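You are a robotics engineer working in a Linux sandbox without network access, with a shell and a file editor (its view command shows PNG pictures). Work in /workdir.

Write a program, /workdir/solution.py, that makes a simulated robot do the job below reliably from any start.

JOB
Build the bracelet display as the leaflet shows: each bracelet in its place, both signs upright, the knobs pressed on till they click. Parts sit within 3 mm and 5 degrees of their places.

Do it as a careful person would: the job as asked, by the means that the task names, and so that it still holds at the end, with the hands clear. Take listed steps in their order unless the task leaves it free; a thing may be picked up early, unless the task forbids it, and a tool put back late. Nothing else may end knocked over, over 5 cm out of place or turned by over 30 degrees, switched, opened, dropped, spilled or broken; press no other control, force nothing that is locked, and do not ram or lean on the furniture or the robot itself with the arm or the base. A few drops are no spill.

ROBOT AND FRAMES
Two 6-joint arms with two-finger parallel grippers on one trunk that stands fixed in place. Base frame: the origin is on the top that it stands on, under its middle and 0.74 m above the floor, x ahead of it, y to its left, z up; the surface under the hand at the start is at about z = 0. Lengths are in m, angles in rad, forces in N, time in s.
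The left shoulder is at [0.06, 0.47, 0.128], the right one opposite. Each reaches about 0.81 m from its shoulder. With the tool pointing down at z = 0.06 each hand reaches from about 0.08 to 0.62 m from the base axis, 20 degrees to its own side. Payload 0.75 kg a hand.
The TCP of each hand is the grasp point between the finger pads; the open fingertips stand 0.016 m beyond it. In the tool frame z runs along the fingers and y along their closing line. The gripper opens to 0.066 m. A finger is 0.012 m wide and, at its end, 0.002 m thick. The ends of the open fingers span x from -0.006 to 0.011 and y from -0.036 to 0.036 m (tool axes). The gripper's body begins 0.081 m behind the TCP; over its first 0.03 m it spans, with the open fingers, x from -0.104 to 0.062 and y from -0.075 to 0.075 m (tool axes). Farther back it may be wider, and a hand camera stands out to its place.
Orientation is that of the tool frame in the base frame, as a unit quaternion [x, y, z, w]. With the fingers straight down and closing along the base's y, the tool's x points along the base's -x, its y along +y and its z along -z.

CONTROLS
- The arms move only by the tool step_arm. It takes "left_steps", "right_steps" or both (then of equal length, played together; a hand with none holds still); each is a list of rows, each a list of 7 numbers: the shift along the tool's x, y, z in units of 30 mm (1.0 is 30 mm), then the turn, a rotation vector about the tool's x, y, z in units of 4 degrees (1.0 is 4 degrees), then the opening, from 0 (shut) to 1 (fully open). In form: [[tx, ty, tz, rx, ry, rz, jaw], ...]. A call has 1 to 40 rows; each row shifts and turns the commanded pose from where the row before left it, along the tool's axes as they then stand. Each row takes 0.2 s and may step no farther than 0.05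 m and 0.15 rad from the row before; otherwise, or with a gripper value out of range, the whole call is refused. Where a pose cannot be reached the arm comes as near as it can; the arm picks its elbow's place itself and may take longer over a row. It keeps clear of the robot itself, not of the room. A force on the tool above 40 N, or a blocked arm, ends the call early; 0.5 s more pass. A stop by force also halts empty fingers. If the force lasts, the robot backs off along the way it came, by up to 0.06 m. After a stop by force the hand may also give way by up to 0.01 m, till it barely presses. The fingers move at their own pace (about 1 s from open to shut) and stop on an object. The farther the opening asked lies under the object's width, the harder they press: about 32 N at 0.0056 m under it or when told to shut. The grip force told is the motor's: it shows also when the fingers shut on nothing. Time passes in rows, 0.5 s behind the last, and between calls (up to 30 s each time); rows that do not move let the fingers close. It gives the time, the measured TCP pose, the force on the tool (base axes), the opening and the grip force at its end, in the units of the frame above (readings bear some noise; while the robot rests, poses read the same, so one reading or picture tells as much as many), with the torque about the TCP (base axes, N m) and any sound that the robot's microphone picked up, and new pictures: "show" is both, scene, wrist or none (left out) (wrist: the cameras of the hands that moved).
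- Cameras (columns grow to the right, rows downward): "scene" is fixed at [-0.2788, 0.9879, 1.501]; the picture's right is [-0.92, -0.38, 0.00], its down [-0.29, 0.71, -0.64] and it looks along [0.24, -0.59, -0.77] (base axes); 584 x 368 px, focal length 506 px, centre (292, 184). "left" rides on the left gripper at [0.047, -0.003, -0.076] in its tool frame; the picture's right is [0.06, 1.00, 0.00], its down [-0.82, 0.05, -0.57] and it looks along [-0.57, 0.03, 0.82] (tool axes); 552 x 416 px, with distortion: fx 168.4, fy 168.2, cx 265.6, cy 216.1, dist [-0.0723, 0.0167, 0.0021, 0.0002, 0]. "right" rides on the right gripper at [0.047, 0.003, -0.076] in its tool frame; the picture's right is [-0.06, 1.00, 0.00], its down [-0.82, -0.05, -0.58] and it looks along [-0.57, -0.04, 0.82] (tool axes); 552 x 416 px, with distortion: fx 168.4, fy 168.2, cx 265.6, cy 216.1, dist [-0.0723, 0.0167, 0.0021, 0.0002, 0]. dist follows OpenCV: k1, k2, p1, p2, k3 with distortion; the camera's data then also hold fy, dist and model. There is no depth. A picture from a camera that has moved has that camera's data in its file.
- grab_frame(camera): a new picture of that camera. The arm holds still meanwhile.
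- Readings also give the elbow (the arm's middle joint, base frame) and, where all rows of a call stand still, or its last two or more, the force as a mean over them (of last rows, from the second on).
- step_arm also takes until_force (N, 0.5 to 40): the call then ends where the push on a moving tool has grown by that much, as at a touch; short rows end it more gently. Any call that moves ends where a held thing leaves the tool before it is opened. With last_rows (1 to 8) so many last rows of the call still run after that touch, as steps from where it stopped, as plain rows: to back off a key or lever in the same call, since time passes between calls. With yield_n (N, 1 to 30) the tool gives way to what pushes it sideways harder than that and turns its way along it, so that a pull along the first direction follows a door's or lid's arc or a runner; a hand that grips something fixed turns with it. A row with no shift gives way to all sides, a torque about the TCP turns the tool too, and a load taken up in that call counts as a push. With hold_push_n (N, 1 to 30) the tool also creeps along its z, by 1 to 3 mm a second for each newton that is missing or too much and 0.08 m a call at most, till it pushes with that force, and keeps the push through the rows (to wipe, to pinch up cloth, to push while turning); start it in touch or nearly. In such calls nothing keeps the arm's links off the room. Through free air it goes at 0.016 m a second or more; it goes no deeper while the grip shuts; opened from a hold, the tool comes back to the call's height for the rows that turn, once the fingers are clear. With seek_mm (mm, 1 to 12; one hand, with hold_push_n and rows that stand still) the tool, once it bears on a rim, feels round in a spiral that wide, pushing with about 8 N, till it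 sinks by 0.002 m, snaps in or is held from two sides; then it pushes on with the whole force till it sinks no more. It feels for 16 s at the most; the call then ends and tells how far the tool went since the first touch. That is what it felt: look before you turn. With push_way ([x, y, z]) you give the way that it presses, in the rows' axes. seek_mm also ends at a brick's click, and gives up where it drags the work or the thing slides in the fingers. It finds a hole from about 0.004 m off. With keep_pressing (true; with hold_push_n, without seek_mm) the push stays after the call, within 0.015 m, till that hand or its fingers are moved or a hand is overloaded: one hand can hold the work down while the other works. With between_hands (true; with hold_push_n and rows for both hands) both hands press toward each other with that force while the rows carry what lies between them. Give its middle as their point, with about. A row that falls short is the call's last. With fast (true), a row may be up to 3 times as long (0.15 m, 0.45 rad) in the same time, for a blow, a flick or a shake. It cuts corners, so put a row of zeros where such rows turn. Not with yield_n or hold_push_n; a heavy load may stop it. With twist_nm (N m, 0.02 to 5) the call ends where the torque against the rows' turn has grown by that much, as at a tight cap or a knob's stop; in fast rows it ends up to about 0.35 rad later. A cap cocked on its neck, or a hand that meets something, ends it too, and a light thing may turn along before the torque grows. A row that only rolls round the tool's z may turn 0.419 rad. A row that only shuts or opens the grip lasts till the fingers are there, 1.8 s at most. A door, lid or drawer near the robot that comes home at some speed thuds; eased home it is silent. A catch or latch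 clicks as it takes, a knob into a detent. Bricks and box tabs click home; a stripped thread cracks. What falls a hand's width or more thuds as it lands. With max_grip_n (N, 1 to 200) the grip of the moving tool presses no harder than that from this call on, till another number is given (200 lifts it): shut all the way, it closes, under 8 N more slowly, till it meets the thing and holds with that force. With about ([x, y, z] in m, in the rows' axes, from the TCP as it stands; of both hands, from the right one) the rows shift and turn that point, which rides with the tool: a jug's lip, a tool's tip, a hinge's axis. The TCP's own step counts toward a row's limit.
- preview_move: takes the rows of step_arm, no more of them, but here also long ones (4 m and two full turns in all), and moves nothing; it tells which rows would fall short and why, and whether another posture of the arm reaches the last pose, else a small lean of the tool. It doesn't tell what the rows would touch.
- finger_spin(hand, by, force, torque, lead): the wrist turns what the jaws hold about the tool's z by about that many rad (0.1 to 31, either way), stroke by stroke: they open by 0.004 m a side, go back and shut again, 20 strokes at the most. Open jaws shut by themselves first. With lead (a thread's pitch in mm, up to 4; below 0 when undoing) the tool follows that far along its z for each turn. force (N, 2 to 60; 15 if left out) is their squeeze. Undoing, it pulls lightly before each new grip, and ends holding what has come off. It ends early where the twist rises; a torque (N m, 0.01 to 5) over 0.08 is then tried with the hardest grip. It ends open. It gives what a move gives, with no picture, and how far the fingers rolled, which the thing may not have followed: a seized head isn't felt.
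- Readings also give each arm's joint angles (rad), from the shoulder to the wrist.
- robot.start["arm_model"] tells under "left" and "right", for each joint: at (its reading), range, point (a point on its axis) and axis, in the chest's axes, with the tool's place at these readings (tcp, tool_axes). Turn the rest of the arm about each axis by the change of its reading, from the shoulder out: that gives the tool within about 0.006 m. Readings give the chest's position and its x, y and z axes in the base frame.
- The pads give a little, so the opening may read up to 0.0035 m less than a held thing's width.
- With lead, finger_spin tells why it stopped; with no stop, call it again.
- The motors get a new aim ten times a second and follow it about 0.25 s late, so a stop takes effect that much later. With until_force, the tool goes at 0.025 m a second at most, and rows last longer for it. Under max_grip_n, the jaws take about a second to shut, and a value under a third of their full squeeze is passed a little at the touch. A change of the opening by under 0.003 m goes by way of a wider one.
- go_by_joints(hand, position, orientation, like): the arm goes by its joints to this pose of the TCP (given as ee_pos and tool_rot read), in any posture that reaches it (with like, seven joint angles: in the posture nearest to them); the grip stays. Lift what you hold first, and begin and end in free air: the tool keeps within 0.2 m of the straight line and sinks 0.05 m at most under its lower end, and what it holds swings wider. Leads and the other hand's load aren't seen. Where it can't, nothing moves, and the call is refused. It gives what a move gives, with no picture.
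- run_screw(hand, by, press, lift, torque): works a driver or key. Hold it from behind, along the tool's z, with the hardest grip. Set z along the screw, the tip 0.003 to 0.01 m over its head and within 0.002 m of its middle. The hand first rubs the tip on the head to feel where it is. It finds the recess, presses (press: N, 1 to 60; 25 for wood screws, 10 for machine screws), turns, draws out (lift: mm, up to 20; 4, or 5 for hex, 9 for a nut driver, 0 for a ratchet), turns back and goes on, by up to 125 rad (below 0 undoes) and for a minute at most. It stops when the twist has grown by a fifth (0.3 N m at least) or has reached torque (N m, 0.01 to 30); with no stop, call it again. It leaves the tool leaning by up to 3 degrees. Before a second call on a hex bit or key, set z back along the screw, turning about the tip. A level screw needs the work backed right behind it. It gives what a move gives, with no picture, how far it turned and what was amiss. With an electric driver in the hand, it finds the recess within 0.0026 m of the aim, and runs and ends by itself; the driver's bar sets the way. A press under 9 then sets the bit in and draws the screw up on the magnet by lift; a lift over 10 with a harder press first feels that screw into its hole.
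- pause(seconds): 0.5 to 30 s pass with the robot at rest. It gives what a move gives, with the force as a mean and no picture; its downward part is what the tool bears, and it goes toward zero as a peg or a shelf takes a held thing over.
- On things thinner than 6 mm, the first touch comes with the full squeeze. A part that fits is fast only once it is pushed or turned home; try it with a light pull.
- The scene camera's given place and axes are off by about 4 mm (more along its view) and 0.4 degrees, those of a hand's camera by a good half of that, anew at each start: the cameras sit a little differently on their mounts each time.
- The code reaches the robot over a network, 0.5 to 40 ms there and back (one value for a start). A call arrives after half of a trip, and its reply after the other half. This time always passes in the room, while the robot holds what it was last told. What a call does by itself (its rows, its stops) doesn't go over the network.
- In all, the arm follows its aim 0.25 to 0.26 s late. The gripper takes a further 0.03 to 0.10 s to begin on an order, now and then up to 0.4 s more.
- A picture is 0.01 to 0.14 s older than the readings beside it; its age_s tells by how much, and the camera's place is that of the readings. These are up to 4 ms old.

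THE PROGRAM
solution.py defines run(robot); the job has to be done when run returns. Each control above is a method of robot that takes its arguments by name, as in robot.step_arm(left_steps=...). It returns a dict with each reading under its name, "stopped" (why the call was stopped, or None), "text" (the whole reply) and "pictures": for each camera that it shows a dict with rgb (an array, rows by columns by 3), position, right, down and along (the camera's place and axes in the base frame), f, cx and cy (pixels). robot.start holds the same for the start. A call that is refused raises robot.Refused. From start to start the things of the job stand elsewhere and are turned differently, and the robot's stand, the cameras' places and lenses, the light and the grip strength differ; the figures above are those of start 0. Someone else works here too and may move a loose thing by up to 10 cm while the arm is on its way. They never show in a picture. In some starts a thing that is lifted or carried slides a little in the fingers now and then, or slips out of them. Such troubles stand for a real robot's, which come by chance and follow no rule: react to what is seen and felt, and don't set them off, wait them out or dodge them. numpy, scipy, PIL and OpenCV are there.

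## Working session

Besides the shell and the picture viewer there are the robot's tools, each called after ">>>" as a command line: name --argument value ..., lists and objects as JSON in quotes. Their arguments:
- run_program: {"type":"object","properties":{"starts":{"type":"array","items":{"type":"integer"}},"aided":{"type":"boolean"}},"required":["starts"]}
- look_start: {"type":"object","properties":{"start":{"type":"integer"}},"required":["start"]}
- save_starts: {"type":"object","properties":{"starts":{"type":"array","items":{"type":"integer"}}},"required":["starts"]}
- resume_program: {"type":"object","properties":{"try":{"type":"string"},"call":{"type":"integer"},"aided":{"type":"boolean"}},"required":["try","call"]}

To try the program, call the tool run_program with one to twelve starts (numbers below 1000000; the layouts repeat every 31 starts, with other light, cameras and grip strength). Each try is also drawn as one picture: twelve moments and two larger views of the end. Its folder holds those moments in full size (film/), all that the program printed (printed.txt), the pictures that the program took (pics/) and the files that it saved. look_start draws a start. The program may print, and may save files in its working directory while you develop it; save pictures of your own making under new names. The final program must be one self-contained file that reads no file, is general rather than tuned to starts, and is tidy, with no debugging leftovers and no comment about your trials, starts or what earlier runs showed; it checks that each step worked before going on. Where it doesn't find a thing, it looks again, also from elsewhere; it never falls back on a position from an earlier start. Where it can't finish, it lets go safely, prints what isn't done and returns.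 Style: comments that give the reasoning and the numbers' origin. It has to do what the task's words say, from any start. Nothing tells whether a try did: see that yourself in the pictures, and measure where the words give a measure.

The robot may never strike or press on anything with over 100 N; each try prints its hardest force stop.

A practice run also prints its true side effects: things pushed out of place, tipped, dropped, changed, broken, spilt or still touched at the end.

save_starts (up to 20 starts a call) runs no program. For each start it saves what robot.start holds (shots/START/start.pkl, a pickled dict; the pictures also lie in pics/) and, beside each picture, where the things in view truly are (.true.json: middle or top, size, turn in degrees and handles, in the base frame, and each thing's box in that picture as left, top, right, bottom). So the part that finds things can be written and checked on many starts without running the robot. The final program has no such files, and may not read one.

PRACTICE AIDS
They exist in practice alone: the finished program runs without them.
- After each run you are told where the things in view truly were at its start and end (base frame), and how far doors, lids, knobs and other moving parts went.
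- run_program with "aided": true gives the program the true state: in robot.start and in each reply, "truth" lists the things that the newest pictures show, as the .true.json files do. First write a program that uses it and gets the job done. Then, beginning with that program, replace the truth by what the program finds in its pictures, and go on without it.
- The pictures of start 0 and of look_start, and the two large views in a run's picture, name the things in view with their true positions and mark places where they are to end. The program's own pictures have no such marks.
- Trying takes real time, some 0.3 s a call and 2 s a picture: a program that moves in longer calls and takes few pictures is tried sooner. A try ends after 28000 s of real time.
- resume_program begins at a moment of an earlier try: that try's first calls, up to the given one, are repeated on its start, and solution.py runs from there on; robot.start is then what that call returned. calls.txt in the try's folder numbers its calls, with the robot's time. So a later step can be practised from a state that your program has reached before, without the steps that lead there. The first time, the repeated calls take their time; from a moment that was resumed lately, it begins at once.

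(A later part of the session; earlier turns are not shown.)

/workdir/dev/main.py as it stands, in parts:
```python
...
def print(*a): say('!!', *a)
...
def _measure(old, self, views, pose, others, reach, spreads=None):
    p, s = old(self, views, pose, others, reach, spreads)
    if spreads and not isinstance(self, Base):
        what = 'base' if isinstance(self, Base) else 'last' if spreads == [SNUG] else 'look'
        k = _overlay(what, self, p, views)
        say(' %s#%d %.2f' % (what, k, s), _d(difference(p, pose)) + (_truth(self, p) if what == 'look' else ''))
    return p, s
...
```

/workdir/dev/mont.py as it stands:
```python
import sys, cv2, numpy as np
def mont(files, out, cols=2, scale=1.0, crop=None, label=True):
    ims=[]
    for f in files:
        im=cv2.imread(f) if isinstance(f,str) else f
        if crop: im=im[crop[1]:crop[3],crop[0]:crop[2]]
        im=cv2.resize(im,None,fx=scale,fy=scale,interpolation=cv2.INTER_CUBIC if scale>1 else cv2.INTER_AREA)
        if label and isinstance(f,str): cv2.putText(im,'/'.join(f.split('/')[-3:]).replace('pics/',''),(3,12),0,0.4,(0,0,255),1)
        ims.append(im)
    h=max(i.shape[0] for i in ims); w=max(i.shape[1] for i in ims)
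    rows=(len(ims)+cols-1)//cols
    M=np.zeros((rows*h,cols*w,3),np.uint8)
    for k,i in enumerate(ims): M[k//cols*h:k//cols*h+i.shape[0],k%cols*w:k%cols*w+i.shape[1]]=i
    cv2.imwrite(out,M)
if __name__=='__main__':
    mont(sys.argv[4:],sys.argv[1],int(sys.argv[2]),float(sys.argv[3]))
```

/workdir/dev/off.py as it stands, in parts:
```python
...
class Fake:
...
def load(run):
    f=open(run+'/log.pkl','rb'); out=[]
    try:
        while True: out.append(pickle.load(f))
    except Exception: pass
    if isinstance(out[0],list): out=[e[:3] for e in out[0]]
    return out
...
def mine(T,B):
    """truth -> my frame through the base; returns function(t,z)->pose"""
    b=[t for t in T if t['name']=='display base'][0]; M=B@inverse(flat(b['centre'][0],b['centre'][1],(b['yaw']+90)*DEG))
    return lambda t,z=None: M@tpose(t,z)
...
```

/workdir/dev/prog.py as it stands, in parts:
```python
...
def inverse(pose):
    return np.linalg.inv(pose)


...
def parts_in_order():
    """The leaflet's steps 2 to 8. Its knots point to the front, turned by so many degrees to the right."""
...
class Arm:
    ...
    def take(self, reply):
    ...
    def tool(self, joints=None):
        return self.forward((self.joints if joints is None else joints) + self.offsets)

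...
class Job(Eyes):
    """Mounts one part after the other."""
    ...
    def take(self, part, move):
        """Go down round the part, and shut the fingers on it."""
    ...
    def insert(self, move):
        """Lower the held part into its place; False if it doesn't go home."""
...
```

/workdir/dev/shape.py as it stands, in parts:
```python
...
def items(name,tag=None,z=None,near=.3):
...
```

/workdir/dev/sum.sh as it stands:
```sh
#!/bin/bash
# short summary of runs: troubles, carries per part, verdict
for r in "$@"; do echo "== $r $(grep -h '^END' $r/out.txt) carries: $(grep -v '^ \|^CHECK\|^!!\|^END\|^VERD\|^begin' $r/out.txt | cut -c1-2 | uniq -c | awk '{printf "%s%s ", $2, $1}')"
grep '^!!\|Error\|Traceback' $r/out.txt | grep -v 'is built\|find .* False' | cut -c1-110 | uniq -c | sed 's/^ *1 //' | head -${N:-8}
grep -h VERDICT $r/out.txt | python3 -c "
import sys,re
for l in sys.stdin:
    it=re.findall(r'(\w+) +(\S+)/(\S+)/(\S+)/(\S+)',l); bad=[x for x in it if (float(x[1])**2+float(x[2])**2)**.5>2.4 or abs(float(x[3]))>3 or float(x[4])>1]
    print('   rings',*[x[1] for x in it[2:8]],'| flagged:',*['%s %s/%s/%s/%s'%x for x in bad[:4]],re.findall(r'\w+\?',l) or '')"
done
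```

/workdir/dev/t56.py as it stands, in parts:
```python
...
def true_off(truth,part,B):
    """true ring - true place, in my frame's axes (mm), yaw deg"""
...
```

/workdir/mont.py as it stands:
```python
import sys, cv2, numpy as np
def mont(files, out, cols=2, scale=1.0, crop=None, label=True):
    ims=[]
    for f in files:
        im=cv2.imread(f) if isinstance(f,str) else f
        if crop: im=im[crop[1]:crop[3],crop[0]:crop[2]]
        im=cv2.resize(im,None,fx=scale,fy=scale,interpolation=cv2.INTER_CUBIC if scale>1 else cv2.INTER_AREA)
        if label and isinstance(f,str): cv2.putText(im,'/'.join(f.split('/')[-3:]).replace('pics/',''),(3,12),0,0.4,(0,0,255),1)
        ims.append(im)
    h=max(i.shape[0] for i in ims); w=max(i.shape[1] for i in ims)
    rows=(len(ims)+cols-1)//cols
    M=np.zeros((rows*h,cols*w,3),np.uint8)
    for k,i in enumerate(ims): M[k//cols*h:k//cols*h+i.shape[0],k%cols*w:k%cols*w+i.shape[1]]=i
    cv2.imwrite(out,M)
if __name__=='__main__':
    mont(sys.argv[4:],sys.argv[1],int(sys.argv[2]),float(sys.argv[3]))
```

>>> run_program --starts '[33,35,47,26,28,29,30,39,45]' --aided true

```text
start 33: the program ran to its end; ended at 294 s after 231 calls; force stops 0; side effects: none; picture: runs/031_start33/film.png
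truly, at the start (base frame, m): display base middle [0.36, -0.08, 0.022], turned -90.0 degrees; display roll middle [0.366, 0.209, 0.049], turned 172.0 degrees; display roll middle [0.475, -0.104, 0.049], turned 64.0 degrees; purple bracelet middle [0.074, -0.25, 0.009], turned 64.0 degrees; teal bracelet middle [0.17, 0.088, 0.009], turned 51.0 degrees; pink bracelet middle [0.187, -0.211, 0.009], turned -85.0 degrees; yellow bracelet middle [0.499, 0.212, 0.009], turned -175.0 degrees; white bracelet middle [0.422, 0.104, 0.009], turned -105.0 degrees; grey bracelet middle [0.34, -0.269, 0.009], turned 3.0 degrees; top bar middle [0.151, -0.102, 0.019], turned -17.0 degrees; header sign middle [0.27, -0.388, 0.035], turned -102.0 degrees; price sign middle [0.212, -0.376, 0.03], turned -102.0 degrees; brass knob middle [0.305, 0.245, 0.011], turned -178.0 degrees; brass knob middle [0.191, 0.194, 0.011], turned 84.0 degrees; bar rest middle [0.184, -0.059, 0.006], turned -69.0 degrees; hand crank middle [0.404, 0.32, 0.031], turned -180.0 degrees
truly, at the end (base frame, m): display base middle [0.36, -0.08, 0.022], turned -90.0 degrees; display roll middle [0.374, -0.018, 0.071], turned -174.0 degrees; display roll middle [0.374, -0.142, 0.071], turned 72.0 degrees; purple bracelet middle [0.074, -0.25, 0.009], turned 64.0 degrees; teal bracelet middle [0.17, 0.088, 0.009], turned 51.0 degrees; pink bracelet middle [0.187, -0.211, 0.009], turned -85.0 degrees; yellow bracelet middle [0.499, 0.212, 0.009], turned -175.0 degrees; white bracelet middle [0.422, 0.104, 0.009], turned -105.0 degrees; grey bracelet middle [0.34, -0.269, 0.009], turned 3.0 degrees; top bar middle [0.374, -0.08, 0.11], turned -90.0 degrees; header sign middle [0.27, -0.388, 0.035],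 turned -102.0 degrees; price sign middle [0.212, -0.376, 0.03], turned -102.0 degrees; brass knob middle [0.362, 0.288, 0.011], turned -162.0 degrees; brass knob middle [0.191, 0.194, 0.011], turned 84.0 degrees; hand crank middle [0.404, 0.32, 0.031], turned -180.0 degrees; cord hook middle [0.39, 0.375, 0.029], turned -90.0 degrees
EXC AttributeError("'Underside' object has no attribute 'solids'")

start 35: the program ran to its end; ended at 260 s after 198 calls; force stops 0; side effects: none; picture: runs/031_start35/film.png
truly, at the start (base frame, m): display base middle [0.36, -0.08, 0.022], turned -90.0 degrees; display roll middle [0.449, 0.222, 0.049], turned -43.0 degrees; display roll middle [0.502, -0.41, 0.049], turned 95.0 degrees; purple bracelet middle [0.405, -0.41, 0.009], turned 94.0 degrees; teal bracelet middle [0.215, 0.06, 0.009], turned 73.0 degrees; pink bracelet middle [0.411, -0.256, 0.009], turned -167.0 degrees; yellow bracelet middle [0.463, 0.102, 0.009], turned 123.0 degrees; white bracelet middle [0.136, 0.208, 0.009], turned 43.0 degrees; grey bracelet middle [0.21, -0.206, 0.009], turned 23.0 degrees; top bar middle [0.474, -0.105, 0.01], turned 71.0 degrees; header sign middle [0.297, -0.384, 0.035], turned -79.0 degrees; price sign middle [0.238, -0.396, 0.03], turned -79.0 degrees; brass knob middle [0.322, 0.139, 0.011], turned 57.0 degrees; brass knob middle [0.134, 0.028, 0.011], turned -180.0 degrees; bar rest middle [0.21, -0.08, 0.006], turned -90.0 degrees; sign holder middle [0.267, -0.39, 0.01], turned -79.0 degrees
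truly, at the end (base frame, m): display base middle [0.36, -0.08, 0.022], turned -90.0 degrees; display roll middle [0.374, -0.018, 0.071], turned -47.0 degrees; display roll middle [0.374, -0.142, 0.071], turned 95.0 degrees; purple bracelet middle [0.405, -0.41, 0.009], turned 94.0 degrees; teal bracelet middle [0.215, 0.06, 0.009], turned 73.0 degrees; pink bracelet middle [0.411, -0.256, 0.009], turned -167.0 degrees; yellow bracelet middle [0.463, 0.102, 0.009], turned 123.0 degrees; white bracelet middle [0.136, 0.208, 0.009], turned 43.0 degrees; grey bracelet middle [0.21, -0.206, 0.009], turned 23.0 degrees; top bar middle [0.374, -0.08, 0.11], turned 90.0 degrees; header sign middle [0.297, -0.384, 0.035], turned -79.0 degrees; price sign middle [0.238, -0.396, 0.03], turned -79.0 degrees; brass knob middle [0.346, 0.026, 0.033], turned 83.0 degrees; brass knob middle [0.134, 0.028, 0.011], turned -180.0 degrees; bar rest middle [0.21, -0.08, 0.006], turned -90.0 degrees; sign holder middle [0.267, -0.39, 0.01], turned -79.0 degrees
EXC AttributeError("'Underside' object has no attribute 'solids'")

start 47: the program ran to its end; ended at 315 s after 227 calls; force stops 0; side effects: none; picture: runs/031_start47/film.png
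truly, at the start (base frame, m): display base middle [0.344, -0.094, 0.022], turned -90.0 degrees; display roll middle [0.39, 0.181, 0.049], turned -175.0 degrees; display roll middle [0.476, -0.055, 0.049], turned 32.0 degrees; purple bracelet middle [0.14, -0.284, 0.009], turned 3.0 degrees; teal bracelet middle [0.383, 0.096, 0.009], turned 154.0 degrees; pink bracelet middle [0.406, -0.342, 0.009], turned 10.0 degrees; yellow bracelet middle [0.551, 0.213, 0.009], turned 167.0 degrees; white bracelet middle [0.207, 0.229, 0.009], turned -133.0 degrees; grey bracelet middle [0.086, -0.121, 0.009], turned -1.0 degrees; top bar middle [0.185, 0.066, 0.01], turned -148.0 degrees; header sign middle [0.292, -0.363, 0.035], turned -79.0 degrees; price sign middle [0.233, -0.374, 0.03], turned -79.0 degrees; brass knob middle [0.328, 0.175, 0.011], turned -153.0 degrees; brass knob middle [0.467, 0.044, 0.011], turned -77.0 degrees; bar rest middle [0.21, -0.08, 0.006], turned -90.0 degrees; hand crank middle [0.404, 0.32, 0.031], turned -180.0 degrees
truly, at the end (base frame, m): display base middle [0.344, -0.094, 0.022], turned -90.0 degrees; display roll middle [0.358, -0.032, 0.071], turned -159.0 degrees; display roll middle [0.358, -0.156, 0.071], turned 34.0 degrees; purple bracelet middle [0.14, -0.284, 0.009], turned 3.0 degrees; teal bracelet middle [0.383, 0.096, 0.009], turned 154.0 degrees; pink bracelet middle [0.406, -0.342, 0.009], turned 10.0 degrees; yellow bracelet middle [0.551, 0.213, 0.009], turned 167.0 degrees; white bracelet middle [0.207, 0.229, 0.009], turned -133.0 degrees; grey bracelet middle [0.086, -0.121, 0.009], turned -1.0 degrees; top bar middle [0.358, -0.094, 0.11], turned -91.0 degrees; header sign middle [0.292, -0.363, 0.035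], turned -79.0 degrees; price sign middle [0.233, -0.374, 0.03], turned -79.0 degrees; brass knob middle [0.097, 0.086, 0.011], turned 162.0 degrees; brass knob middle [0.467, 0.044, 0.011], turned -77.0 degrees; sign holder middle [0.263, -0.369, 0.01], turned -79.0 degrees; bar rest middle [0.21, -0.08, 0.006], turned -90.0 degrees
EXC AttributeError("'Underside' object has no attribute 'solids'")

start 26: the program ran to its end; ended at 1143 s after 933 calls; force stops 0; side effects: none; picture: runs/031_start26/film.png
truly, at the start (base frame, m): display base middle [0.342, -0.091, 0.022], turned -91.0 degrees; display roll middle [0.43, 0.079, 0.049], turned -123.0 degrees; display roll middle [0.197, -0.266, 0.049], turned 164.0 degrees; purple bracelet middle [0.091, -0.24, 0.009], turned -144.0 degrees; teal bracelet middle [0.099, 0.238, 0.009], turned -139.0 degrees; pink bracelet middle [0.476, -0.301, 0.009], turned -3.0 degrees; yellow bracelet middle [0.507, 0.231, 0.009], turned 61.0 degrees; white bracelet middle [0.039, 0.107, 0.009], turned -100.0 degrees; grey bracelet middle [0.278, -0.288, 0.009], turned -78.0 degrees; top bar middle [0.125, -0.058, 0.01], turned -127.0 degrees; header sign middle [0.37, -0.396, 0.035], turned -85.0 degrees; price sign middle [0.31, -0.402, 0.03], turned -85.0 degrees; brass knob middle [0.244, 0.158, 0.011], turned -65.0 degrees; brass knob middle [0.374, 0.224, 0.011], turned -49.0 degrees; bar rest middle [0.167, -0.082, 0.006], turned -116.0 degrees; hand crank middle [0.404, 0.32, 0.031], turned -180.0 degrees
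truly, at the end (base frame, m): display base middle [0.342, -0.091, 0.022], turned -91.0 degrees; display roll middle [0.357, -0.029, 0.071], turned -138.0 degrees; display roll middle [0.355, -0.153, 0.071], turned 155.0 degrees; purple bracelet middle [0.355, -0.032, 0.031], turned -155.0 degrees; teal bracelet middle [0.353, -0.152, 0.031], turned 154.0 degrees; pink bracelet middle [0.355, -0.029, 0.049], turned 179.0 degrees; yellow bracelet middle [0.353, -0.153, 0.049], turned 179.0 degrees; white bracelet middle [0.356, -0.027, 0.067], turned 154.0 degrees; grey bracelet middle [0.354, -0.154, 0.067], turned -156.0 degrees; top bar middle [0.356, -0.091, 0.11], turned 89.0 degrees; header sign middle [0.356, -0.091, 0.135], turned 89.0 degrees; price sign middle [0.298, -0.09, 0.042], turned 89.0 degrees; brass knob middle [0.355, -0.153, 0.121], turned -52.0 degrees; brass knob middle [0.357, -0.029, 0.121], turned 6.0 degrees; cover plate middle [0.26, 0.397, 0.013], turned -90.0 degrees; sign holder middle [0.34, -0.399, 0.01], turned -85.0 degrees

start 28: the program ran to its end; ended at 923 s after 740 calls; force stops 0; side effects: none; picture: runs/031_start28/film.png
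truly, at the start (base frame, m): display base middle [0.334, -0.179, 0.022], turned -93.0 degrees; display roll middle [0.295, 0.154, 0.049], turned -35.0 degrees; display roll middle [0.277, -0.496, 0.049], turned -148.0 degrees; purple bracelet middle [0.53, -0.486, 0.009], turned 21.0 degrees; teal bracelet middle [0.189, 0.004, 0.009], turned 108.0 degrees; pink bracelet middle [0.473, -0.263, 0.009], turned -81.0 degrees; yellow bracelet middle [0.471, 0.04, 0.009], turned -159.0 degrees; white bracelet middle [0.333, 0.04, 0.009], turned 95.0 degrees; grey bracelet middle [0.387, -0.395, 0.009], turned 13.0 degrees; top bar middle [0.133, -0.198, 0.01], turned 101.0 degrees; header sign middle [0.177, -0.375, 0.035], turned -120.0 degrees; price sign middle [0.125, -0.345, 0.03], turned -120.0 degrees; brass knob middle [0.24, 0.099, 0.011], turned -110.0 degrees; brass knob middle [0.233, -0.067, 0.011], turned 1.0 degrees; hand crank middle [0.404, 0.22, 0.031], turned -180.0 degrees; bar rest middle [0.21, -0.18, 0.006], turned -90.0 degrees
truly, at the end (base frame, m): display base middle [0.336, -0.179, 0.022], turned -93.0 degrees; display roll middle [0.353, -0.118, 0.071], turned 3.0 degrees; display roll middle [0.347, -0.242, 0.071], turned -148.0 degrees; purple bracelet middle [0.351, -0.12, 0.031], turned -158.0 degrees; teal bracelet middle [0.345, -0.241, 0.031], turned 152.0 degrees; pink bracelet middle [0.351, -0.118, 0.049], turned 177.0 degrees; yellow bracelet middle [0.345, -0.242, 0.049], turned 177.0 degrees; white bracelet middle [0.351, -0.116, 0.067], turned 150.0 degrees; grey bracelet middle [0.345, -0.243, 0.067], turned -157.0 degrees; top bar middle [0.35, -0.179, 0.11], turned 87.0 degrees; header sign middle [0.35, -0.179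, 0.135], turned 87.0 degrees; price sign middle [0.292, -0.176, 0.042], turned 88.0 degrees; brass knob middle [0.353, -0.118, 0.121], turned -113.0 degrees; brass knob middle [0.347, -0.242, 0.121], turned 79.0 degrees; sign holder middle [0.15, -0.36, 0.01], turned -121.0 degrees; cover plate middle [0.26, 0.297, 0.013], turned -90.0 degrees

start 29: the program ran to its end; ended at 1064 s after 881 calls; force stops 0; side effects: none; picture: runs/031_start29/film.png
truly, at the start (base frame, m): display base middle [0.37, -0.08, 0.022], turned -89.0 degrees; display roll middle [0.22, 0.206, 0.049], turned 88.0 degrees; display roll middle [0.368, -0.479, 0.049], turned -40.0 degrees; purple bracelet middle [0.232, -0.227, 0.009], turned -58.0 degrees; teal bracelet middle [0.136, 0.092, 0.009], turned -72.0 degrees; pink bracelet middle [0.379, -0.291, 0.009], turned 44.0 degrees; yellow bracelet middle [0.413, 0.114, 0.009], turned -6.0 degrees; white bracelet middle [0.313, 0.167, 0.009], turned -22.0 degrees; grey bracelet middle [0.112, -0.26, 0.009], turned -9.0 degrees; top bar middle [0.162, -0.033, 0.013], turned -2.0 degrees; header sign middle [0.29, -0.36, 0.035], turned -90.0 degrees; price sign middle [0.23, -0.36, 0.03], turned -90.0 degrees; brass knob middle [0.221, 0.049, 0.011], turned -174.0 degrees; brass knob middle [0.06, 0.056, 0.011], turned -9.0 degrees; sign holder middle [0.26, -0.36, 0.01], turned -90.0 degrees; hand crank middle [0.404, 0.32, 0.031], turned -180.0 degrees
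truly, at the end (base frame, m): display base middle [0.371, -0.08, 0.022], turned -88.0 degrees; display roll middle [0.384, -0.017, 0.071], turned 129.0 degrees; display roll middle [0.387, -0.141, 0.071], turned 3.0 degrees; purple bracelet middle [0.382, -0.02, 0.031], turned -154.0 degrees; teal bracelet middle [0.384, -0.141, 0.031], turned 156.0 degrees; pink bracelet middle [0.381, -0.017, 0.049], turned -178.0 degrees; yellow bracelet middle [0.385, -0.142, 0.049], turned -178.0 degrees; white bracelet middle [0.38, -0.016, 0.067], turned 157.0 degrees; grey bracelet middle [0.385, -0.142, 0.067], turned -153.0 degrees; top bar middle [0.384, -0.08, 0.11], turned -88.0 degrees; header sign middle [0.385, -0.079, 0.135], turned 92.0 degrees; price sign middle [0.327, -0.082, 0.042], turned 92.0 degrees; brass knob middle [0.387, -0.141, 0.121], turned -173.0 degrees; brass knob middle [0.384, -0.017, 0.121], turned 51.0 degrees; cover plate middle [0.26, 0.397, 0.013], turned -90.0 degrees; cord hook middle [0.39, 0.475, 0.029], turned -90.0 degrees

start 30: the program ran to its end; ended at 884 s after 715 calls; force stops 0; side effects: none; picture: runs/031_start30/film.png
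truly, at the start (base frame, m): display base middle [0.376, -0.086, 0.022], turned -99.0 degrees; display roll middle [0.433, 0.259, 0.049], turned -14.0 degrees; display roll middle [0.211, -0.426, 0.049], turned 80.0 degrees; purple bracelet middle [0.097, -0.331, 0.009], turned -69.0 degrees; teal bracelet middle [0.133, -0.013, 0.009], turned 178.0 degrees; pink bracelet middle [0.349, -0.299, 0.009], turned 171.0 degrees; yellow bracelet middle [0.434, 0.132, 0.009], turned 111.0 degrees; white bracelet middle [0.255, 0.217, 0.009], turned -83.0 degrees; grey bracelet middle [0.583, -0.424, 0.009], turned -164.0 degrees; top bar middle [0.219, -0.102, 0.022], turned 80.0 degrees; header sign middle [0.263, -0.313, 0.035], turned -92.0 degrees; price sign middle [0.203, -0.31, 0.03], turned -92.0 degrees; brass knob middle [0.084, 0.053, 0.011], turned 141.0 degrees; brass knob middle [0.358, 0.106, 0.011], turned 62.0 degrees; bar rest middle [0.232, -0.141, 0.006], turned -70.0 degrees; sign holder middle [0.233, -0.312, 0.01], turned -92.0 degrees
truly, at the end (base frame, m): display base middle [0.376, -0.086, 0.022], turned -99.0 degrees; display roll middle [0.4, -0.027, 0.071], turned -13.0 degrees; display roll middle [0.38, -0.15, 0.071], turned -102.0 degrees; purple bracelet middle [0.397, -0.028, 0.031], turned -164.0 degrees; teal bracelet middle [0.378, -0.147, 0.031], turned 146.0 degrees; pink bracelet middle [0.396, -0.028, 0.049], turned 171.0 degrees; yellow bracelet middle [0.378, -0.149, 0.049], turned 171.0 degrees; white bracelet middle [0.397, -0.026, 0.067], turned 146.0 degrees; grey bracelet middle [0.378, -0.15, 0.067], turned -164.0 degrees; top bar middle [0.389, -0.088, 0.11], turned -99.0 degrees; header sign middle [0.389,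 -0.089, 0.135], turned 81.0 degrees; price sign middle [0.333, -0.079, 0.042], turned 81.0 degrees; brass knob middle [0.38, -0.15, 0.121], turned 40.0 degrees; brass knob middle [0.4, -0.027, 0.121], turned 98.0 degrees; cover plate middle [0.26, 0.397, 0.013], turned -90.0 degrees; cord hook middle [0.39, 0.475, 0.029], turned -90.0 degrees

start 39: the program ran to its end; ended at 934 s after 766 calls; force stops 0; side effects: none; picture: runs/031_start39/film.png
truly, at the start (base frame, m): display base middle [0.402, -0.116, 0.022], turned -112.0 degrees; display roll middle [0.357, 0.2, 0.049], turned -88.0 degrees; display roll middle [0.04, -0.311, 0.049], turned -103.0 degrees; purple bracelet middle [0.111, -0.165, 0.009], turned 67.0 degrees; teal bracelet middle [0.108, 0.062, 0.009], turned -84.0 degrees; pink bracelet middle [0.548, -0.337, 0.009], turned 33.0 degrees; yellow bracelet middle [0.338, 0.095, 0.009], turned -166.0 degrees; white bracelet middle [0.231, 0.087, 0.009], turned 56.0 degrees; grey bracelet middle [0.329, -0.362, 0.009], turned 162.0 degrees; top bar middle [0.181, -0.056, 0.017], turned -174.0 degrees; header sign middle [0.211, -0.289, 0.035], turned -89.0 degrees; price sign middle [0.151, -0.29, 0.03], turned -89.0 degrees; brass knob middle [0.387, 0.273, 0.011], turned 82.0 degrees; brass knob middle [0.127, 0.134, 0.011], turned 70.0 degrees; bar rest middle [0.21, -0.08, 0.006], turned -90.0 degrees; hand crank middle [0.404, 0.32, 0.031], turned -180.0 degrees
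truly, at the end (base frame, m): display base middle [0.401, -0.12, 0.022], turned -112.0 degrees; display roll middle [0.438, -0.068, 0.071], turned -44.0 degrees; display roll middle [0.391, -0.183, 0.071], turned -7.0 degrees; purple bracelet middle [0.437, -0.066, 0.031], turned -177.0 degrees; teal bracelet middle [0.389, -0.179, 0.031], turned 135.0 degrees; pink bracelet middle [0.436, -0.066, 0.049], turned 158.0 degrees; yellow bracelet middle [0.388, -0.181, 0.049], turned 158.0 degrees; white bracelet middle [0.436, -0.066, 0.067], turned 133.0 degrees; grey bracelet middle [0.388, -0.183, 0.067], turned -176.0 degrees; top bar middle [0.414, -0.126, 0.11], turned -112.0 degrees; header sign middle [0.414, -0.125, 0.135], turned 68.0 degrees; price sign middle [0.361, -0.104, 0.042], turned 68.0 degrees; brass knob middle [0.438, -0.068, 0.121], turned -164.0 degrees; brass knob middle [0.391, -0.183, 0.121], turned 53.0 degrees; cover plate middle [0.26, 0.397, 0.013], turned -90.0 degrees; cord hook middle [0.39, 0.375, 0.029], turned -90.0 degrees

start 45: the program ran to its end; ended at 960 s after 798 calls; force stops 0; side effects: none; picture: runs/031_start45/film.png
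truly, at the start (base frame, m): display base middle [0.336, -0.084, 0.022], turned -94.0 degrees; display roll middle [0.466, 0.105, 0.049], turned 95.0 degrees; display roll middle [0.46, -0.048, 0.049], turned 171.0 degrees; purple bracelet middle [0.104, -0.207, 0.009], turned -97.0 degrees; teal bracelet middle [0.205, 0.019, 0.009], turned 26.0 degrees; pink bracelet middle [0.445, -0.265, 0.009], turned 121.0 degrees; yellow bracelet middle [0.36, 0.17, 0.009], turned 177.0 degrees; white bracelet middle [0.576, 0.2, 0.009], turned -44.0 degrees; grey bracelet middle [0.409, -0.435, 0.009], turned -159.0 degrees; top bar middle [0.195, -0.147, 0.022], turned -91.0 degrees; header sign middle [0.34, -0.313, 0.035], turned -114.0 degrees; price sign middle [0.285, -0.288, 0.03], turned -114.0 degrees; brass knob middle [0.124, -0.037, 0.011], turned 134.0 degrees; brass knob middle [0.405, 0.092, 0.011], turned 158.0 degrees; sign holder middle [0.312, -0.3, 0.01], turned -114.0 degrees; bar rest middle [0.195, -0.147, 0.006], turned -91.0 degrees
truly, at the end (base frame, m): display base middle [0.336, -0.083, 0.022], turned -94.0 degrees; display roll middle [0.354, -0.022, 0.071], turned 78.0 degrees; display roll middle [0.346, -0.146, 0.071], turned 161.0 degrees; purple bracelet middle [0.352, -0.024, 0.031], turned -159.0 degrees; teal bracelet middle [0.343, -0.143, 0.031], turned 150.0 degrees; pink bracelet middle [0.351, -0.022, 0.049], turned 176.0 degrees; yellow bracelet middle [0.344, -0.145, 0.049], turned 175.0 degrees; white bracelet middle [0.351, -0.021, 0.067], turned 151.0 degrees; grey bracelet middle [0.342, -0.147, 0.067], turned -158.0 degrees; top bar middle [0.349, -0.084, 0.11], turned 86.0 degrees; header sign middle [0.349, -0.084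, 0.135], turned 86.0 degrees; price sign middle [0.292, -0.08, 0.042], turned 86.0 degrees; brass knob middle [0.346, -0.146, 0.121], turned 129.0 degrees; brass knob middle [0.354, -0.022, 0.121], turned 156.0 degrees; cover plate middle [0.26, 0.397, 0.013], turned -90.0 degrees; cord hook middle [0.39, 0.475, 0.029], turned -90.0 degrees
```

```bash
cd /workdir && grep -A14 Traceback runs/031_start33/out.txt | tail -3 | cut -c1-150; grep -B6 "^AttributeError" runs/031_start33/out.txt | cut -c1-120; N=12 dev/sum.sh runs/031_start{26,28,29,30,39,45}; grep -h "^ feel" runs/031*/out.txt | grep o | sort | uniq -c | sort -rn | head -30
```

```text
    ~~~~~~~~~^^^^^^
  File "solution.py", line 1915, in <lambda>
    new = lambda *a, **k: f(old, *a, **k)
  File "solution.py", line 1908, in _truth
    h = np.vstack(thing.hull()); c = apply(pose, (h.min(0) + h.max(0)) / 2)
                  ~~~~~~~~~~^^
  File "solution.py", line 589, in hull
    return [solid.hull for solid in self.solids]
                                    ^^^^^^^^^^^
AttributeError: 'Underside' object has no attribute 'solids'
== runs/031_start26 END t 1143.3 cpu 98 carries: di2 pu4 te4 pi1 ye2 wh2 gr1 to1 br2 pr1 he3 
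!! teal bracelet: it isn't where it was
!! find teal bracelet [63.0 188.8 0.0] T[5.5 3.9 -0.5]y0
   rings 1.6 0.8 0.9 1.1 1.9 1.9 | flagged: 
== runs/031_start28 END t 923.1 cpu 79 carries: di2 pu2 te2 pi1 ye1 wh1 gr1 to2 br3 pr2 he1 
!! brass knob: it isn't where it was
!! find brass knob [296.6 -13.2 0.7] T[0.3 0.2 1.1]
   rings 1.2 1.2 0.8 1.4 0.5 1.0 | flagged: 
== runs/031_start29 END t 1063.9 cpu 99 carries: di6 pu2 te3 pi2 ye3 wh1 gr1 to1 br2 pr1 he1 
!! display roll: stopped in row 8 (right hand): the held thing left the tool; the commanded pose is now the me
!! find display roll [440.1 -447.1 18.4] T[-65.8 475.7 52.4]
!! display roll: it isn't in the fingers
!! find display roll [91.2 -158.5 17.7] T[-0.8 -4.5 -1.6]t90
!! yellow bracelet: it isn't where it was
!! find yellow bracelet [415.0 162.9 0.0] T[3.3 0.2 -1.4]y-0
   rings 2.2 0.9 1.3 0.9 0.4 1.0 | flagged: 
== runs/031_start30 END t 884.2 cpu 94 carries: di2 pu2 te1 pi1 ye3 wh1 gr1 to2 br2 pr1 he2 
!! top bar: it isn't in the fingers
!! find top bar [215.2 -101.8 12.8] T[-0.3 -0.9 0.0]y-0
   rings 0.4 0.8 1.6 0.8 0.7 0.8 | flagged: 
== runs/031_start39 END t 933.8 cpu 82 carries: di2 pu2 te2 pi2 ye2 wh2 gr1 to1 br3 pr1 he1 
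!! brass knob: it isn't where it was
!! find brass knob [318.3 241.7 -0.3] T[0.6 0.8 -1.2]
   rings 3.4 1.6 1.7 0.6 0.9 0.2 | flagged: purp 3.4/0/0/0 
== runs/031_start45 END t 959.8 cpu 100 carries: di2 pu2 te2 pi1 ye2 wh3 gr1 to2 br2 pr1 he2 
   rings 0.9 1.3 0.3 1.5 0.7 0.9 | flagged: 
      1  feel 8 5 o7 o4 0
      1  feel 7 6 o-0
      1  feel 7 5 o6 o5 o6 o5 o5 o5 o5 o5 o5 o5 o6 o5 o5 o5 o5
      1  feel 7 4 o4 o4 4 o4 o4 o4 o1
      1  feel 6 5 o5 o4 o4 o4 o4 o4 o4 o4 o4 o4 o4 o4 o4 o4 o4
      1  feel 27 o22 16 11 6
      1  feel 23 o20 16 10 6
      1  feel 23 o18 12 7 1
      1  feel 23 23 o17 10 3
      1  feel 22 22 o15 10 4
      1  feel 22 21 o18 14 10 5
      1  feel 20 o20 17 13 11 o11 o10 8 o10 o10 o10 o10 o8 o10 o10 o10 o10 o10 o9 o10 o10 o9 o9
      1  feel 20 18 o14 7 1
      1  feel 19 14 11 11 o11 o11 o10 o11 o10 o10 o10 o10 o10 o10 o10 o10 o10 o10 o10
      1  feel 18 15 11 10 o7 3
      1  feel 18 13 12 o12 o7 7 o2
      1  feel 13 o9 9 o9 o9 o9 o9 o3
      1  feel 11 7 5 4 o2
```

```bash
cd /workdir; sed -i 's/    if spreads and not isinstance(self, Base):/    if isinstance(self, Underside): self = _st["job"].parts[9]\n    if spreads and not isinstance(self, Base):/' dev/main.py; cat dev/t59.py; python3 - <<'EOF'
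import sys; sys.path.insert(0,'/workdir/dev')
from off import *
from t56 import true_off
for run in ('runs/031_start39',):
    last=None; k=0; P=parts_in_order()[2]; th=''
    for e in load(run):
        if e[0]=='note': k=e[2]['k']; th=e[2]['thing'] if e[2]['thing']!='base' else th
        elif e[0]=='grab_frame':
            t=e[2]['truth']; t=t['things'] if isinstance(t,dict) else t
            b=[x for x in t if x['name']=='display base']
            if b:
                cur=(b[0]['centre'][:2],b[0]['yaw'],[x['centre'][:2] for x in t if x['name']=='purple bracelet' and x['centre'][2]>.02])
                if cur!=last and (cur[2] or last is None or cur[:2]!=last[:2]): print(k,th,cur,true_off(t,P,None)[:2] if cur[2] else ''); last=cur
EOF
```

```text
from off import *
run=sys.argv[1]; k0,k1=int(sys.argv[2]),int(sys.argv[3]); names=sys.argv[4:]
C=cases(run)
for k in range(k0,k1+1):
    n,V=C[k]
    print(k,n['what'],[(x['name'][:4],[round(c*1e3) for c in x['centre']],x['yaw'],x['tilt']) for x in V[-1].truth if x['name'][:4] in names or x['name'][-4:] in names],'tip',apply(V[-1].tool,TIP)*1e3)
0  ([0.402, -0.116], -112.0, []) 
19 purple bracelet ([0.402, -0.116], -112.0, [[0.111, -0.164]]) [-328.28 -102.88]
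20 purple bracelet ([0.402, -0.116], -112.0, [[0.435, -0.066]]) [-0.11 -1.96]
22 purple bracelet ([0.402, -0.116], -112.0, [[0.436, -0.064]]) [0.89 0.04]
23 purple bracelet ([0.402, -0.116], -112.0, [[0.437, -0.063]]) [1.89 1.04]
80 white bracelet ([0.402, -0.116], -112.0, [[0.438, -0.062]]) [2.89 2.04]
119 brass knob ([0.401, -0.12], -112.0, [[0.437, -0.066]]) [2.89 2.04]
```

```bash
cd /workdir && grep -n "^ feel.*o.*o.*o.*o" runs/031*/out.txt | cut -c1-60; sed -n "/CHECKPOINT 2 /,/CHECKPOINT 3 /p" runs/031_start39/out.txt | cut -c1-100 | grep -v '^ last'
```

```text
runs/031_start26/out.txt:223: feel 6 5 o5 o4 o4 o4 o4 o4 o4 
runs/031_start26/out.txt:226: feel 7 4 o4 o4 4 o4 o4 o4 o1
runs/031_start28/out.txt:125: feel 20 o20 17 13 11 o11 o10 8
runs/031_start28/out.txt:128: feel 19 14 11 11 o11 o11 o10 o
runs/031_start29/out.txt:197: feel 13 o9 9 o9 o9 o9 o9 o3
runs/031_start39/out.txt:175: feel 7 5 o6 o5 o6 o5 o5 o5 o5 
CHECKPOINT 2 call 122 t 186.2 cpu 27
purple c122 r g0 y225 l24 $2.7 
 look#17 1.00 [0.8 0.8 0.0][0.0 0.0 -0.4] T[0.7 -2.7 -2.0]y1
 held#19  w60.8 [0.0 0.0 0.0][0.0 0.0 0.0]
 held#20 0.85  [0.0 0.0 0.0][0.0 0.0 0.0]
 held#21 0.78  [0.5 0.0 -1.0][0.0 0.0 0.0] T[0.7 1.0 -3.5]y0t1
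 base#22 0.97 [0.4 0.7 -0.1]
 settle [-0.1 -0.3 -1.8]
 held#23 0.82  [0.0 0.0 0.0][0.0 0.0 0.0] T[1.6 0.9 -3.5]y-0t1
 release [-0.2 -0.3 3.7]
 base#24 0.97/0.99 [0.2 0.2 -0.3]
 look#25 1.00 [1.1 1.5 -0.0][0.0 0.0 0.0] T[0.8 -0.2 -0.5]y0
purple c169 r g0 y165 l36 $3.5 
 base#26 0.96/0.99 [-0.2 0.1 -0.3]
 look#27 1.00 [-0.2 -0.2 -0.0][0.0 0.0 0.0] T[0.9 0.1 -0.5]y0
CHECKPOINT 3 call 174 t 250.2 cpu 32
```

```bash
cd /workdir && cat > dev/t80.py <<'EOF'
# history of each seated ring: measured offset at acceptance, true offset then, later true moves (with what was being done)
from off import *
from t56 import true_off
P={p.name:p for p in parts_in_order() if isinstance(p,Bracelet)}; order=list(P); acc=[]; fin=[]
for run in sys.argv[1:]:
    cur={}; raw={}; k=0; th=''; what=''; s=''; done=set(); looks={}
    for e in load(run):
        if e[0]=='note':
            n=e[2]; k=n['k']
            if n['thing']!='base': th=n['thing']; what=n['what']+('S' if n['what']=='last' or n['pose'][2,3]>.015 and n['what']=='look' else '')
            if n['what']=='look' and th in P and n['pose'][2,3]>.015: looks[th]=((n['pose']-n['things'][0][0]@P[th].place)[:2,3]*1e3,cur.get(th))
            for i,name in enumerate(order):
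                if n['things'][5+i][1] and name not in done and name in looks and looks[name][1] is not None: done.add(name); acc.append(np.r_[looks[name][0],looks[name][1]])
        elif e[0]=='grab_frame':
            t=e[2]['truth']; t=t['things'] if isinstance(t,dict) else t
            for name,p in P.items():
                o=true_off(t,p,None)[:2]
                if np.isfinite(o).all() and np.linalg.norm(o)<12:
                    if name in done and np.linalg.norm(o-cur[name])>.9: s+=' %s[%.1f>%.1f d%.1f]@%s%d%s'%(name[:2],np.linalg.norm(cur[name]),np.linalg.norm(o),np.linalg.norm(o-cur[name]),th[:2],k,what[0])
                    cur[name]=o
    fin+=[np.linalg.norm(cur[n]) for n in done]; print(run[5:].replace('_start','s'),s)
acc=np.array(acc); print(len(acc),'look-true sd',(acc[:,:2]-acc[:,2:]).std(0),'true at accept',np.percentile(np.linalg.norm(acc[:,2:],axis=1),[50,90,100]),'final',np.percentile(fin,[50,90,97,100]))
EOF
python3 dev/t80.py runs/030_start{16,18,19,20,21,23,24,25} runs/031_start{26,28,29,30,39,45}; sed -n "/CHECKPOINT 6 /,/CHECKPOINT 7 /p" runs/031_start39/out.txt | cut -c1-100
```

```text
030s16  pi[1.0>0.0 d1.0]@wh76l pi[0.0>1.0 d1.0]@wh83l pi[1.0>0.0 d1.0]@wh85h
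030s18  pu[0.3>0.8 d1.0]@pi58l pu[0.8>1.1 d1.0]@pi59h gr[0.4>0.7 d1.0]@br115h
030s19  te[1.3>2.0 d1.0]@gr116l ye[0.9>1.2 d1.0]@gr116l wh[1.0>1.4 d1.0]@br134h wh[1.4>1.0 d1.0]@br140h wh[1.0>1.4 d1.0]@pr146h
030s20  gr[1.4>1.6 d1.0]@to88h
030s21  ye[0.6>1.2 d1.0]@gr90l
030s23 
030s24 
030s25  ye[1.2>0.4 d1.0]@gr91l
031s26 
031s28 
031s29  pu[1.8>2.3 d1.0]@pi84l
031s30  wh[1.0>0.8 d1.0]@pr115h
031s39  pu[2.2>3.5 d1.4]@wh80h pi[0.7>1.8 d1.4]@wh80h te[0.8>1.8 d1.0]@br119h pi[1.8>1.7 d1.0]@br119h ye[0.3>0.7 d1.0]@br119h wh[1.2>1.0 d1.0]@br119h gr[0.9>0.1 d1.0]@br119h pi[1.7>1.8 d1.0]@pr125h
031s45  pu[0.7>0.9 d1.0]@wh88l pu[0.9>0.7 d1.0]@wh89h
84 look-true sd [0.41 0.6 ] true at accept [0.97 1.45 2.4 ] final [0.97 1.67 1.95 3.14]
CHECKPOINT 6 call 386 t 510.0 cpu 58
white c386 r g0 y315 l24 $1.4 
 look#74 1.00 [1.4 -1.9 0.0][0.0 0.0 -2.2] T[-1.7 1.7 -0.7]y1
 last#75 1.00 [-6.2 1.9 0.0][0.0 0.0 0.0]
 held#76  w61.0 [0.0 0.0 0.0][0.0 0.0 0.0]
 held#77 0.93  [0.0 0.0 0.0][0.0 0.0 0.0]
 held#78 0.81  [0.0 0.0 0.0][0.0 0.0 0.0] T[0.2 0.9 -3.4]y-1t1
 base#79 0.99 [-0.5 0.9 -0.6]
 held#80 0.86  [0.0 0.0 0.0][0.0 0.0 0.0] T[1.0 3.2 -4.5]y-1t1
 release [-0.3 0.1 4.4]
 base#81 0.97/0.99 [0.7 -0.8 -0.5]
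 look#82 1.00 [1.0 3.6 0.0][0.0 0.0 0.0] T[0.4 -0.3 -0.4]y-1
white c440 r g0 y315 l24 $1.6 
 base#83 0.97/1.00 [-0.3 0.6 -0.6]
 look#84 1.00 [0.0 0.3 -0.0][0.0 0.0 0.0] T[0.3 -0.1 -0.5]y-1
 base#85 0.97 [-0.2 0.8 -0.2]
 settle [-1.0 -1.4 0.8]
 held#86  w60.6 [0.0 0.0 0.0][0.0 0.0 0.0] T[-0.4 -0.9 -2.0]y-1
 held#87 0.95  [0.0 0.0 0.0][0.0 0.0 0.0] T[-0.0 -0.8 -1.3]y-1
 release [-0.3 0.1 2.8]
 base#88 0.95/0.99 [0.4 -1.2 -0.2]
 look#89 1.00 [1.4 -0.3 0.0][0.0 0.0 0.0] T[-0.0 -0.1 -0.2]y0
CHECKPOINT 7 call 487 t 613.9 cpu 65
```

```bash
cd /workdir && cat > dev/t81.py <<'EOF'
# ring releases: true z error in hand, true gap at release, drift from in-hand to rest
from off import *
from t56 import true_off
P={p.name:p for p in parts_in_order() if isinstance(p,Bracelet)}; R=[]
for run in sys.argv[1:]:
    log=load(run); job=Job(Fake(log[0][2])); A={a.side:a for a in job.arms}; st=None; t=None; nheld=0; rel=None
    for e in log:
        if e[0]=='note':
            n=e[2]
            if n['what']=='last' or n['what']=='look' and n['pose'][2,3]<.015: first=True
            if n['what']=='held' and n['thing'] in P:
                a=A[n['side']]; a.offsets=n['offsets']; p=P[n['thing']]; G=n['things'][0][0]@p.place; mine=(n['pose']-G)[:3,3]*1e3; o=true_off(t,p,None)
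                st=(a,p,G,inverse(a.tool())@n['pose'],o[:3]-mine,n['k']) if np.linalg.norm(mine[:2])<12 and np.isfinite(o).all() else None; rel=None
            if n['what']=='look' and n['thing'] in P and st and rel is not None:
                o=true_off(t,P[n['thing']],None); R.append([first,st[4][2],rel[2]+st[4][2],*(o[:2]-rel[:2]-st[4][:2]),*o[:2],*st[4][:2]]); st=None; first=False
        elif e[0]=='grab_frame': t=e[2]['truth']; t=t['things'] if isinstance(t,dict) else t
        elif e[0]=='step_arm':
            for a in A.values():
                if a.side+'_steps' in e[1]:
                    if st and a is st[0] and rel is None and e[1][a.side+'_steps'][0][6]>0.3: rel=((a.tool()@st[3])-st[2])[:3,3]*1e3
                    a.take(e[2])
R=np.array(R); R=R[np.isfinite(R).all(1)]
for f in (1,0):
    r=R[R[:,0]==f]; print('first' if f else 'regrip',len(r),'z err',np.percentile(r[:,1],[0,3,10,50,90,100]),'gap',np.percentile(r[:,2],[0,3,10,50,90,100]),'xy err in hand rms',np.sqrt((r[:,7:9]**2).sum(1).mean()))
    for lo,hi in ((-9,1),(1,2.5),(2.5,4),(4,5.5),(5.5,20)):
        q=r[(r[:,2]>lo)&(r[:,2]<=hi)]
        if len(q): print('   gap',lo,hi,len(q),'drift rms %.2f'%np.sqrt((q[:,3:5]**2).sum(1).mean()),'final rms %.2f'%np.sqrt((q[:,5:7]**2).sum(1).mean()))
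EOF
python3 dev/t81.py runs/028* runs/030_start{16,18,19,20,21,23,24,25} runs/031_start{26,28,29,30,39,45}
```

```text
first 141 z err [-6.74 -4.43 -2.76 -0.47  1.04  2.63] gap [-1.24 -0.1   1.14  3.48  5.29  7.05] xy err in hand rms 1.4355768588465825
   gap -9 1 11 drift rms 0.90 final rms 2.24
   gap 1 2.5 28 drift rms 0.79 final rms 1.78
   gap 2.5 4 54 drift rms 0.83 final rms 1.38
   gap 4 5.5 36 drift rms 0.84 final rms 1.34
   gap 5.5 20 12 drift rms 0.52 final rms 1.43
regrip 68 z err [-3.08 -2.37 -2.   -0.69  0.53  1.32] gap [0.02 0.88 1.51 3.26 4.72 5.48] xy err in hand rms 1.9283676375104488
   gap -9 1 3 drift rms 0.62 final rms 2.89
   gap 1 2.5 15 drift rms 1.34 final rms 2.00
   gap 2.5 4 30 drift rms 0.96 final rms 1.45
   gap 4 5.5 20 drift rms 0.71 final rms 1.12
```

```bash
cd /workdir && sed -n "/CHECKPOINT 8 /,/CHECKPOINT 9 /p" runs/031_start28/out.txt | cut -c1-110 | grep -v '^ last'; sed -n "/CHECKPOINT 12 /,\$p" runs/031_start26/out.txt | cut -c1-110 | grep -v '^ last\|^ base' | head -24;  sed -n 170,177p runs/031_start39/out.txt | cut -c1-110
```

```text
CHECKPOINT 8 call 444 t 570.8 cpu 59
top c444 r g0 y0 l0 $0.0 
 look#85 0.90 [1.0 -0.8 9.6][-3.3 -9.3 -0.4] T[0.3 -3.1 0.4]y0
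 held#87 0.87 w11.8 [-0.4 0.2 0.8][-0.4 -0.3 0.1]
 held#88 0.96  [0.1 0.0 0.1][-0.2 -0.3 -0.1]
 held#89 0.70  [-0.2 0.1 0.7][-0.3 -0.2 -0.1] T[1.9 -0.9 -0.2]y-0t2
 base#90 0.96 [-0.6 0.1 -0.2]
 feel 20 o20 17 13 11 o11 o10 8 o10 o10 o10 o10 o8 o10 o10 o10 o10 o10 o9 o10 o10 o9 o9
 held#91 0.74  [-0.0 0.0 -1.7][-0.1 -0.1 -0.3] T[-0.1 -1.0 -0.7]y0t1
 base#92 0.95 [0.4 0.3 -0.3]
 feel 19 14 11 11 o11 o11 o10 o11 o10 o10 o10 o10 o10 o10 o10 o10 o10 o10 o10
 held#93 0.75  [0.0 -0.1 -1.6][-0.1 0.2 -0.0] T[-0.4 -0.1 -1.1]y-0
 base#94 0.96 [-0.2 -0.2 -0.2]
 feel 19 14 10 5
 release [0.0 0.1 1.5]
 base#95 0.99/0.97 [0.6 0.6 0.4]
 look#96 0.72 [0.7 -1.4 1.7][-0.1 -0.0 0.1] T[0.6 1.9 -0.7]y-0
top c536 r g0 y180 l0 $0.0 
 base#97 0.99/0.99 [-0.5 -0.7 -0.2]
 look#98 0.74 [-0.8 1.3 -1.3][0.1 0.0 -0.1] T[-0.2 0.0 0.2]y-0
CHECKPOINT 9 call 541 t 676.5 cpu 64
CHECKPOINT 12 call 787 t 960.4 cpu 87
header c787 r g0 y180 l-12 $0.1 
 look#143 0.96 [-0.5 -0.1 -1.0][-0.1 -0.1 -0.0] T[3.7 -0.1 1.7]y1
 held#145 1.00 w1.9 [0.1 0.4 -0.4][-0.8 -0.3 -0.4]
 held#146 0.94  [0.2 0.1 -0.8][-0.1 0.2 -0.1]
 held#147 0.84  [3.3 1.1 -0.3][-1.1 6.6 -0.0] T[0.6 -1.0 1.4]y0t1
 feel 6 3
 release [0.7 0.3 3.3]
 look#150 0.91 [-1.2 -2.2 -0.1][0.0 0.1 0.5] T[-0.5 0.2 -0.2]y0t5
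header c824 r g0 y180 l-12 $0.2 
 look#152 0.90 [0.1 -0.3 0.0][0.0 -0.1 -0.1] T[-0.0 0.1 -0.4]y1t5
 held#154 0.86 w1.9 [0.2 0.4 0.1][-0.4 0.6 0.1] T[-0.9 0.6 -0.4]y-0t5
 held#155 0.93  [2.1 -0.2 0.4][0.2 4.1 0.4] T[-1.7 0.7 -0.7]y0t5
 held#156 0.96  [0.5 -0.0 -0.1][0.1 0.9 0.0] T[-1.3 0.4 -0.1]y0t4
 feel 6 5 o5 o4 o4 o4 o4 o4 o4 o4 o4 o4 o4 o4 o4 o4 o4
 held#158 0.93  [0.1 0.2 -0.4][-0.2 -0.0 0.1] T[-0.5 -2.4 -1.3]y-0t5
 feel 7 4 o4 o4 4 o4 o4 o4 o1
 release [0.1 -0.2 1.0]
 look#161 0.90 [-0.4 -2.5 0.0][0.0 0.0 0.1] T[-1.0 -0.1 0.5]y-0t5
header c897 r g0 y180 l-12 $0.3 
 look#163 0.88 [0.0 -2.5 0.1][0.0 -0.1 0.0] T[-0.7 -0.2 -0.5]y-0t5
 held#165 0.86 w1.9 [-1.5 -0.1 -0.0][0.1 0.3 0.1] T[-0.4 1.5 -1.4]y-0t5
 held#166 0.97  [-0.1 -0.2 3.1][0.1 0.3 0.0] T[-0.6 2.1 1.6]y-0t5
 held#167 0.95  [0.4 -0.1 -0.0][0.1 0.5 -0.1] T[-0.5 2.0 1.7]y-0t1
 last#115 0.97 [0.3 -0.2 -0.0][0.0 0.0 -0.1]
 held#116  w20.7 [-0.1 -0.1 -0.0][0.0 0.0 -0.0]
 held#117   [0.0 -0.0 -0.0][0.0 0.0 -0.0]
 held#118   [0.0 -0.0 -0.0][-0.0 0.0 -0.0] T[2.1 -2.5 -3.9]t1
 base#119 0.93 [-0.5 0.8 -0.2]
 feel 7 5 o6 o5 o6 o5 o5 o5 o5 o5 o5 o5 o6 o5 o5 o5 o5
 release [-1.0 -3.4 4.8] snap
CHECKPOINT 11 call 690 t 829.8 cpu 76
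```

```bash
cd /workdir && for r in 028 030 031; do echo == $r; cat runs/${r}_*/out.txt | awk '/^(display|top|brass|price|header) c/{p=$1} /^ feel/{s=$0; n=gsub(/o/,"o",s); c[p" "n]++} END{for(k in c) print k, c[k]}' | sort -k1,1 -k2,2n | awk '{if($1!=p){printf "\n%s:", $1; p=$1} printf " %sx%s", $3, $2}' ; echo; done; cat runs/028_*/out.txt runs/030*/out.txt | awk '/^(display|top|brass|price|header) c/{p=$1} /^ feel.*o/{if(p=="top"||p=="header"||p=="price") print p, $0}'
```

```text
== 028

brass: 12x0 1x1 1x2 6x4 1x5
display: 9x0 9x1 1x2 1x3
header: 9x0 1x1
price: 7x0
top: 6x0 1x2 2x4 1x5
== 030

brass: 11x0 1x1 2x2 2x4
display: 12x0 5x1 1x2 2x3
header: 8x0 1x2 1x4
price: 7x0
top: 4x0 5x1 1x5
== 031

brass: 9x0 1x1 1x6 1x15
display: 12x0 6x1
header: 7x0 1x1 1x6 1x15
price: 6x0 1x2
top: 6x0 2x1 1x3 1x15 1x18
top  feel 18 10 11 o10 o7 5
header  feel 8 6 o1
top  feel 22 19 18 o14 12 12 o12 o12 o12 o12
top  feel 21 18 15 12 12 o11 o12 o12 o12
top  feel 24 o17 13 12 o12 o12 o6
top  feel 20 18 16 13 9 7 o7 o7 7 o7 o7 o3
top  feel 18 15 12 10 o10 7 5
header  feel 7 4 4 o4 o3
header  feel 8 5 5 o5 o5 o5 o1
top  feel 17 12 7 7 o3
top  feel 18 12 8 7 o5
top  feel 18 12 8 8 o3
top  feel 22 19 16 14 11 11 o6
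```

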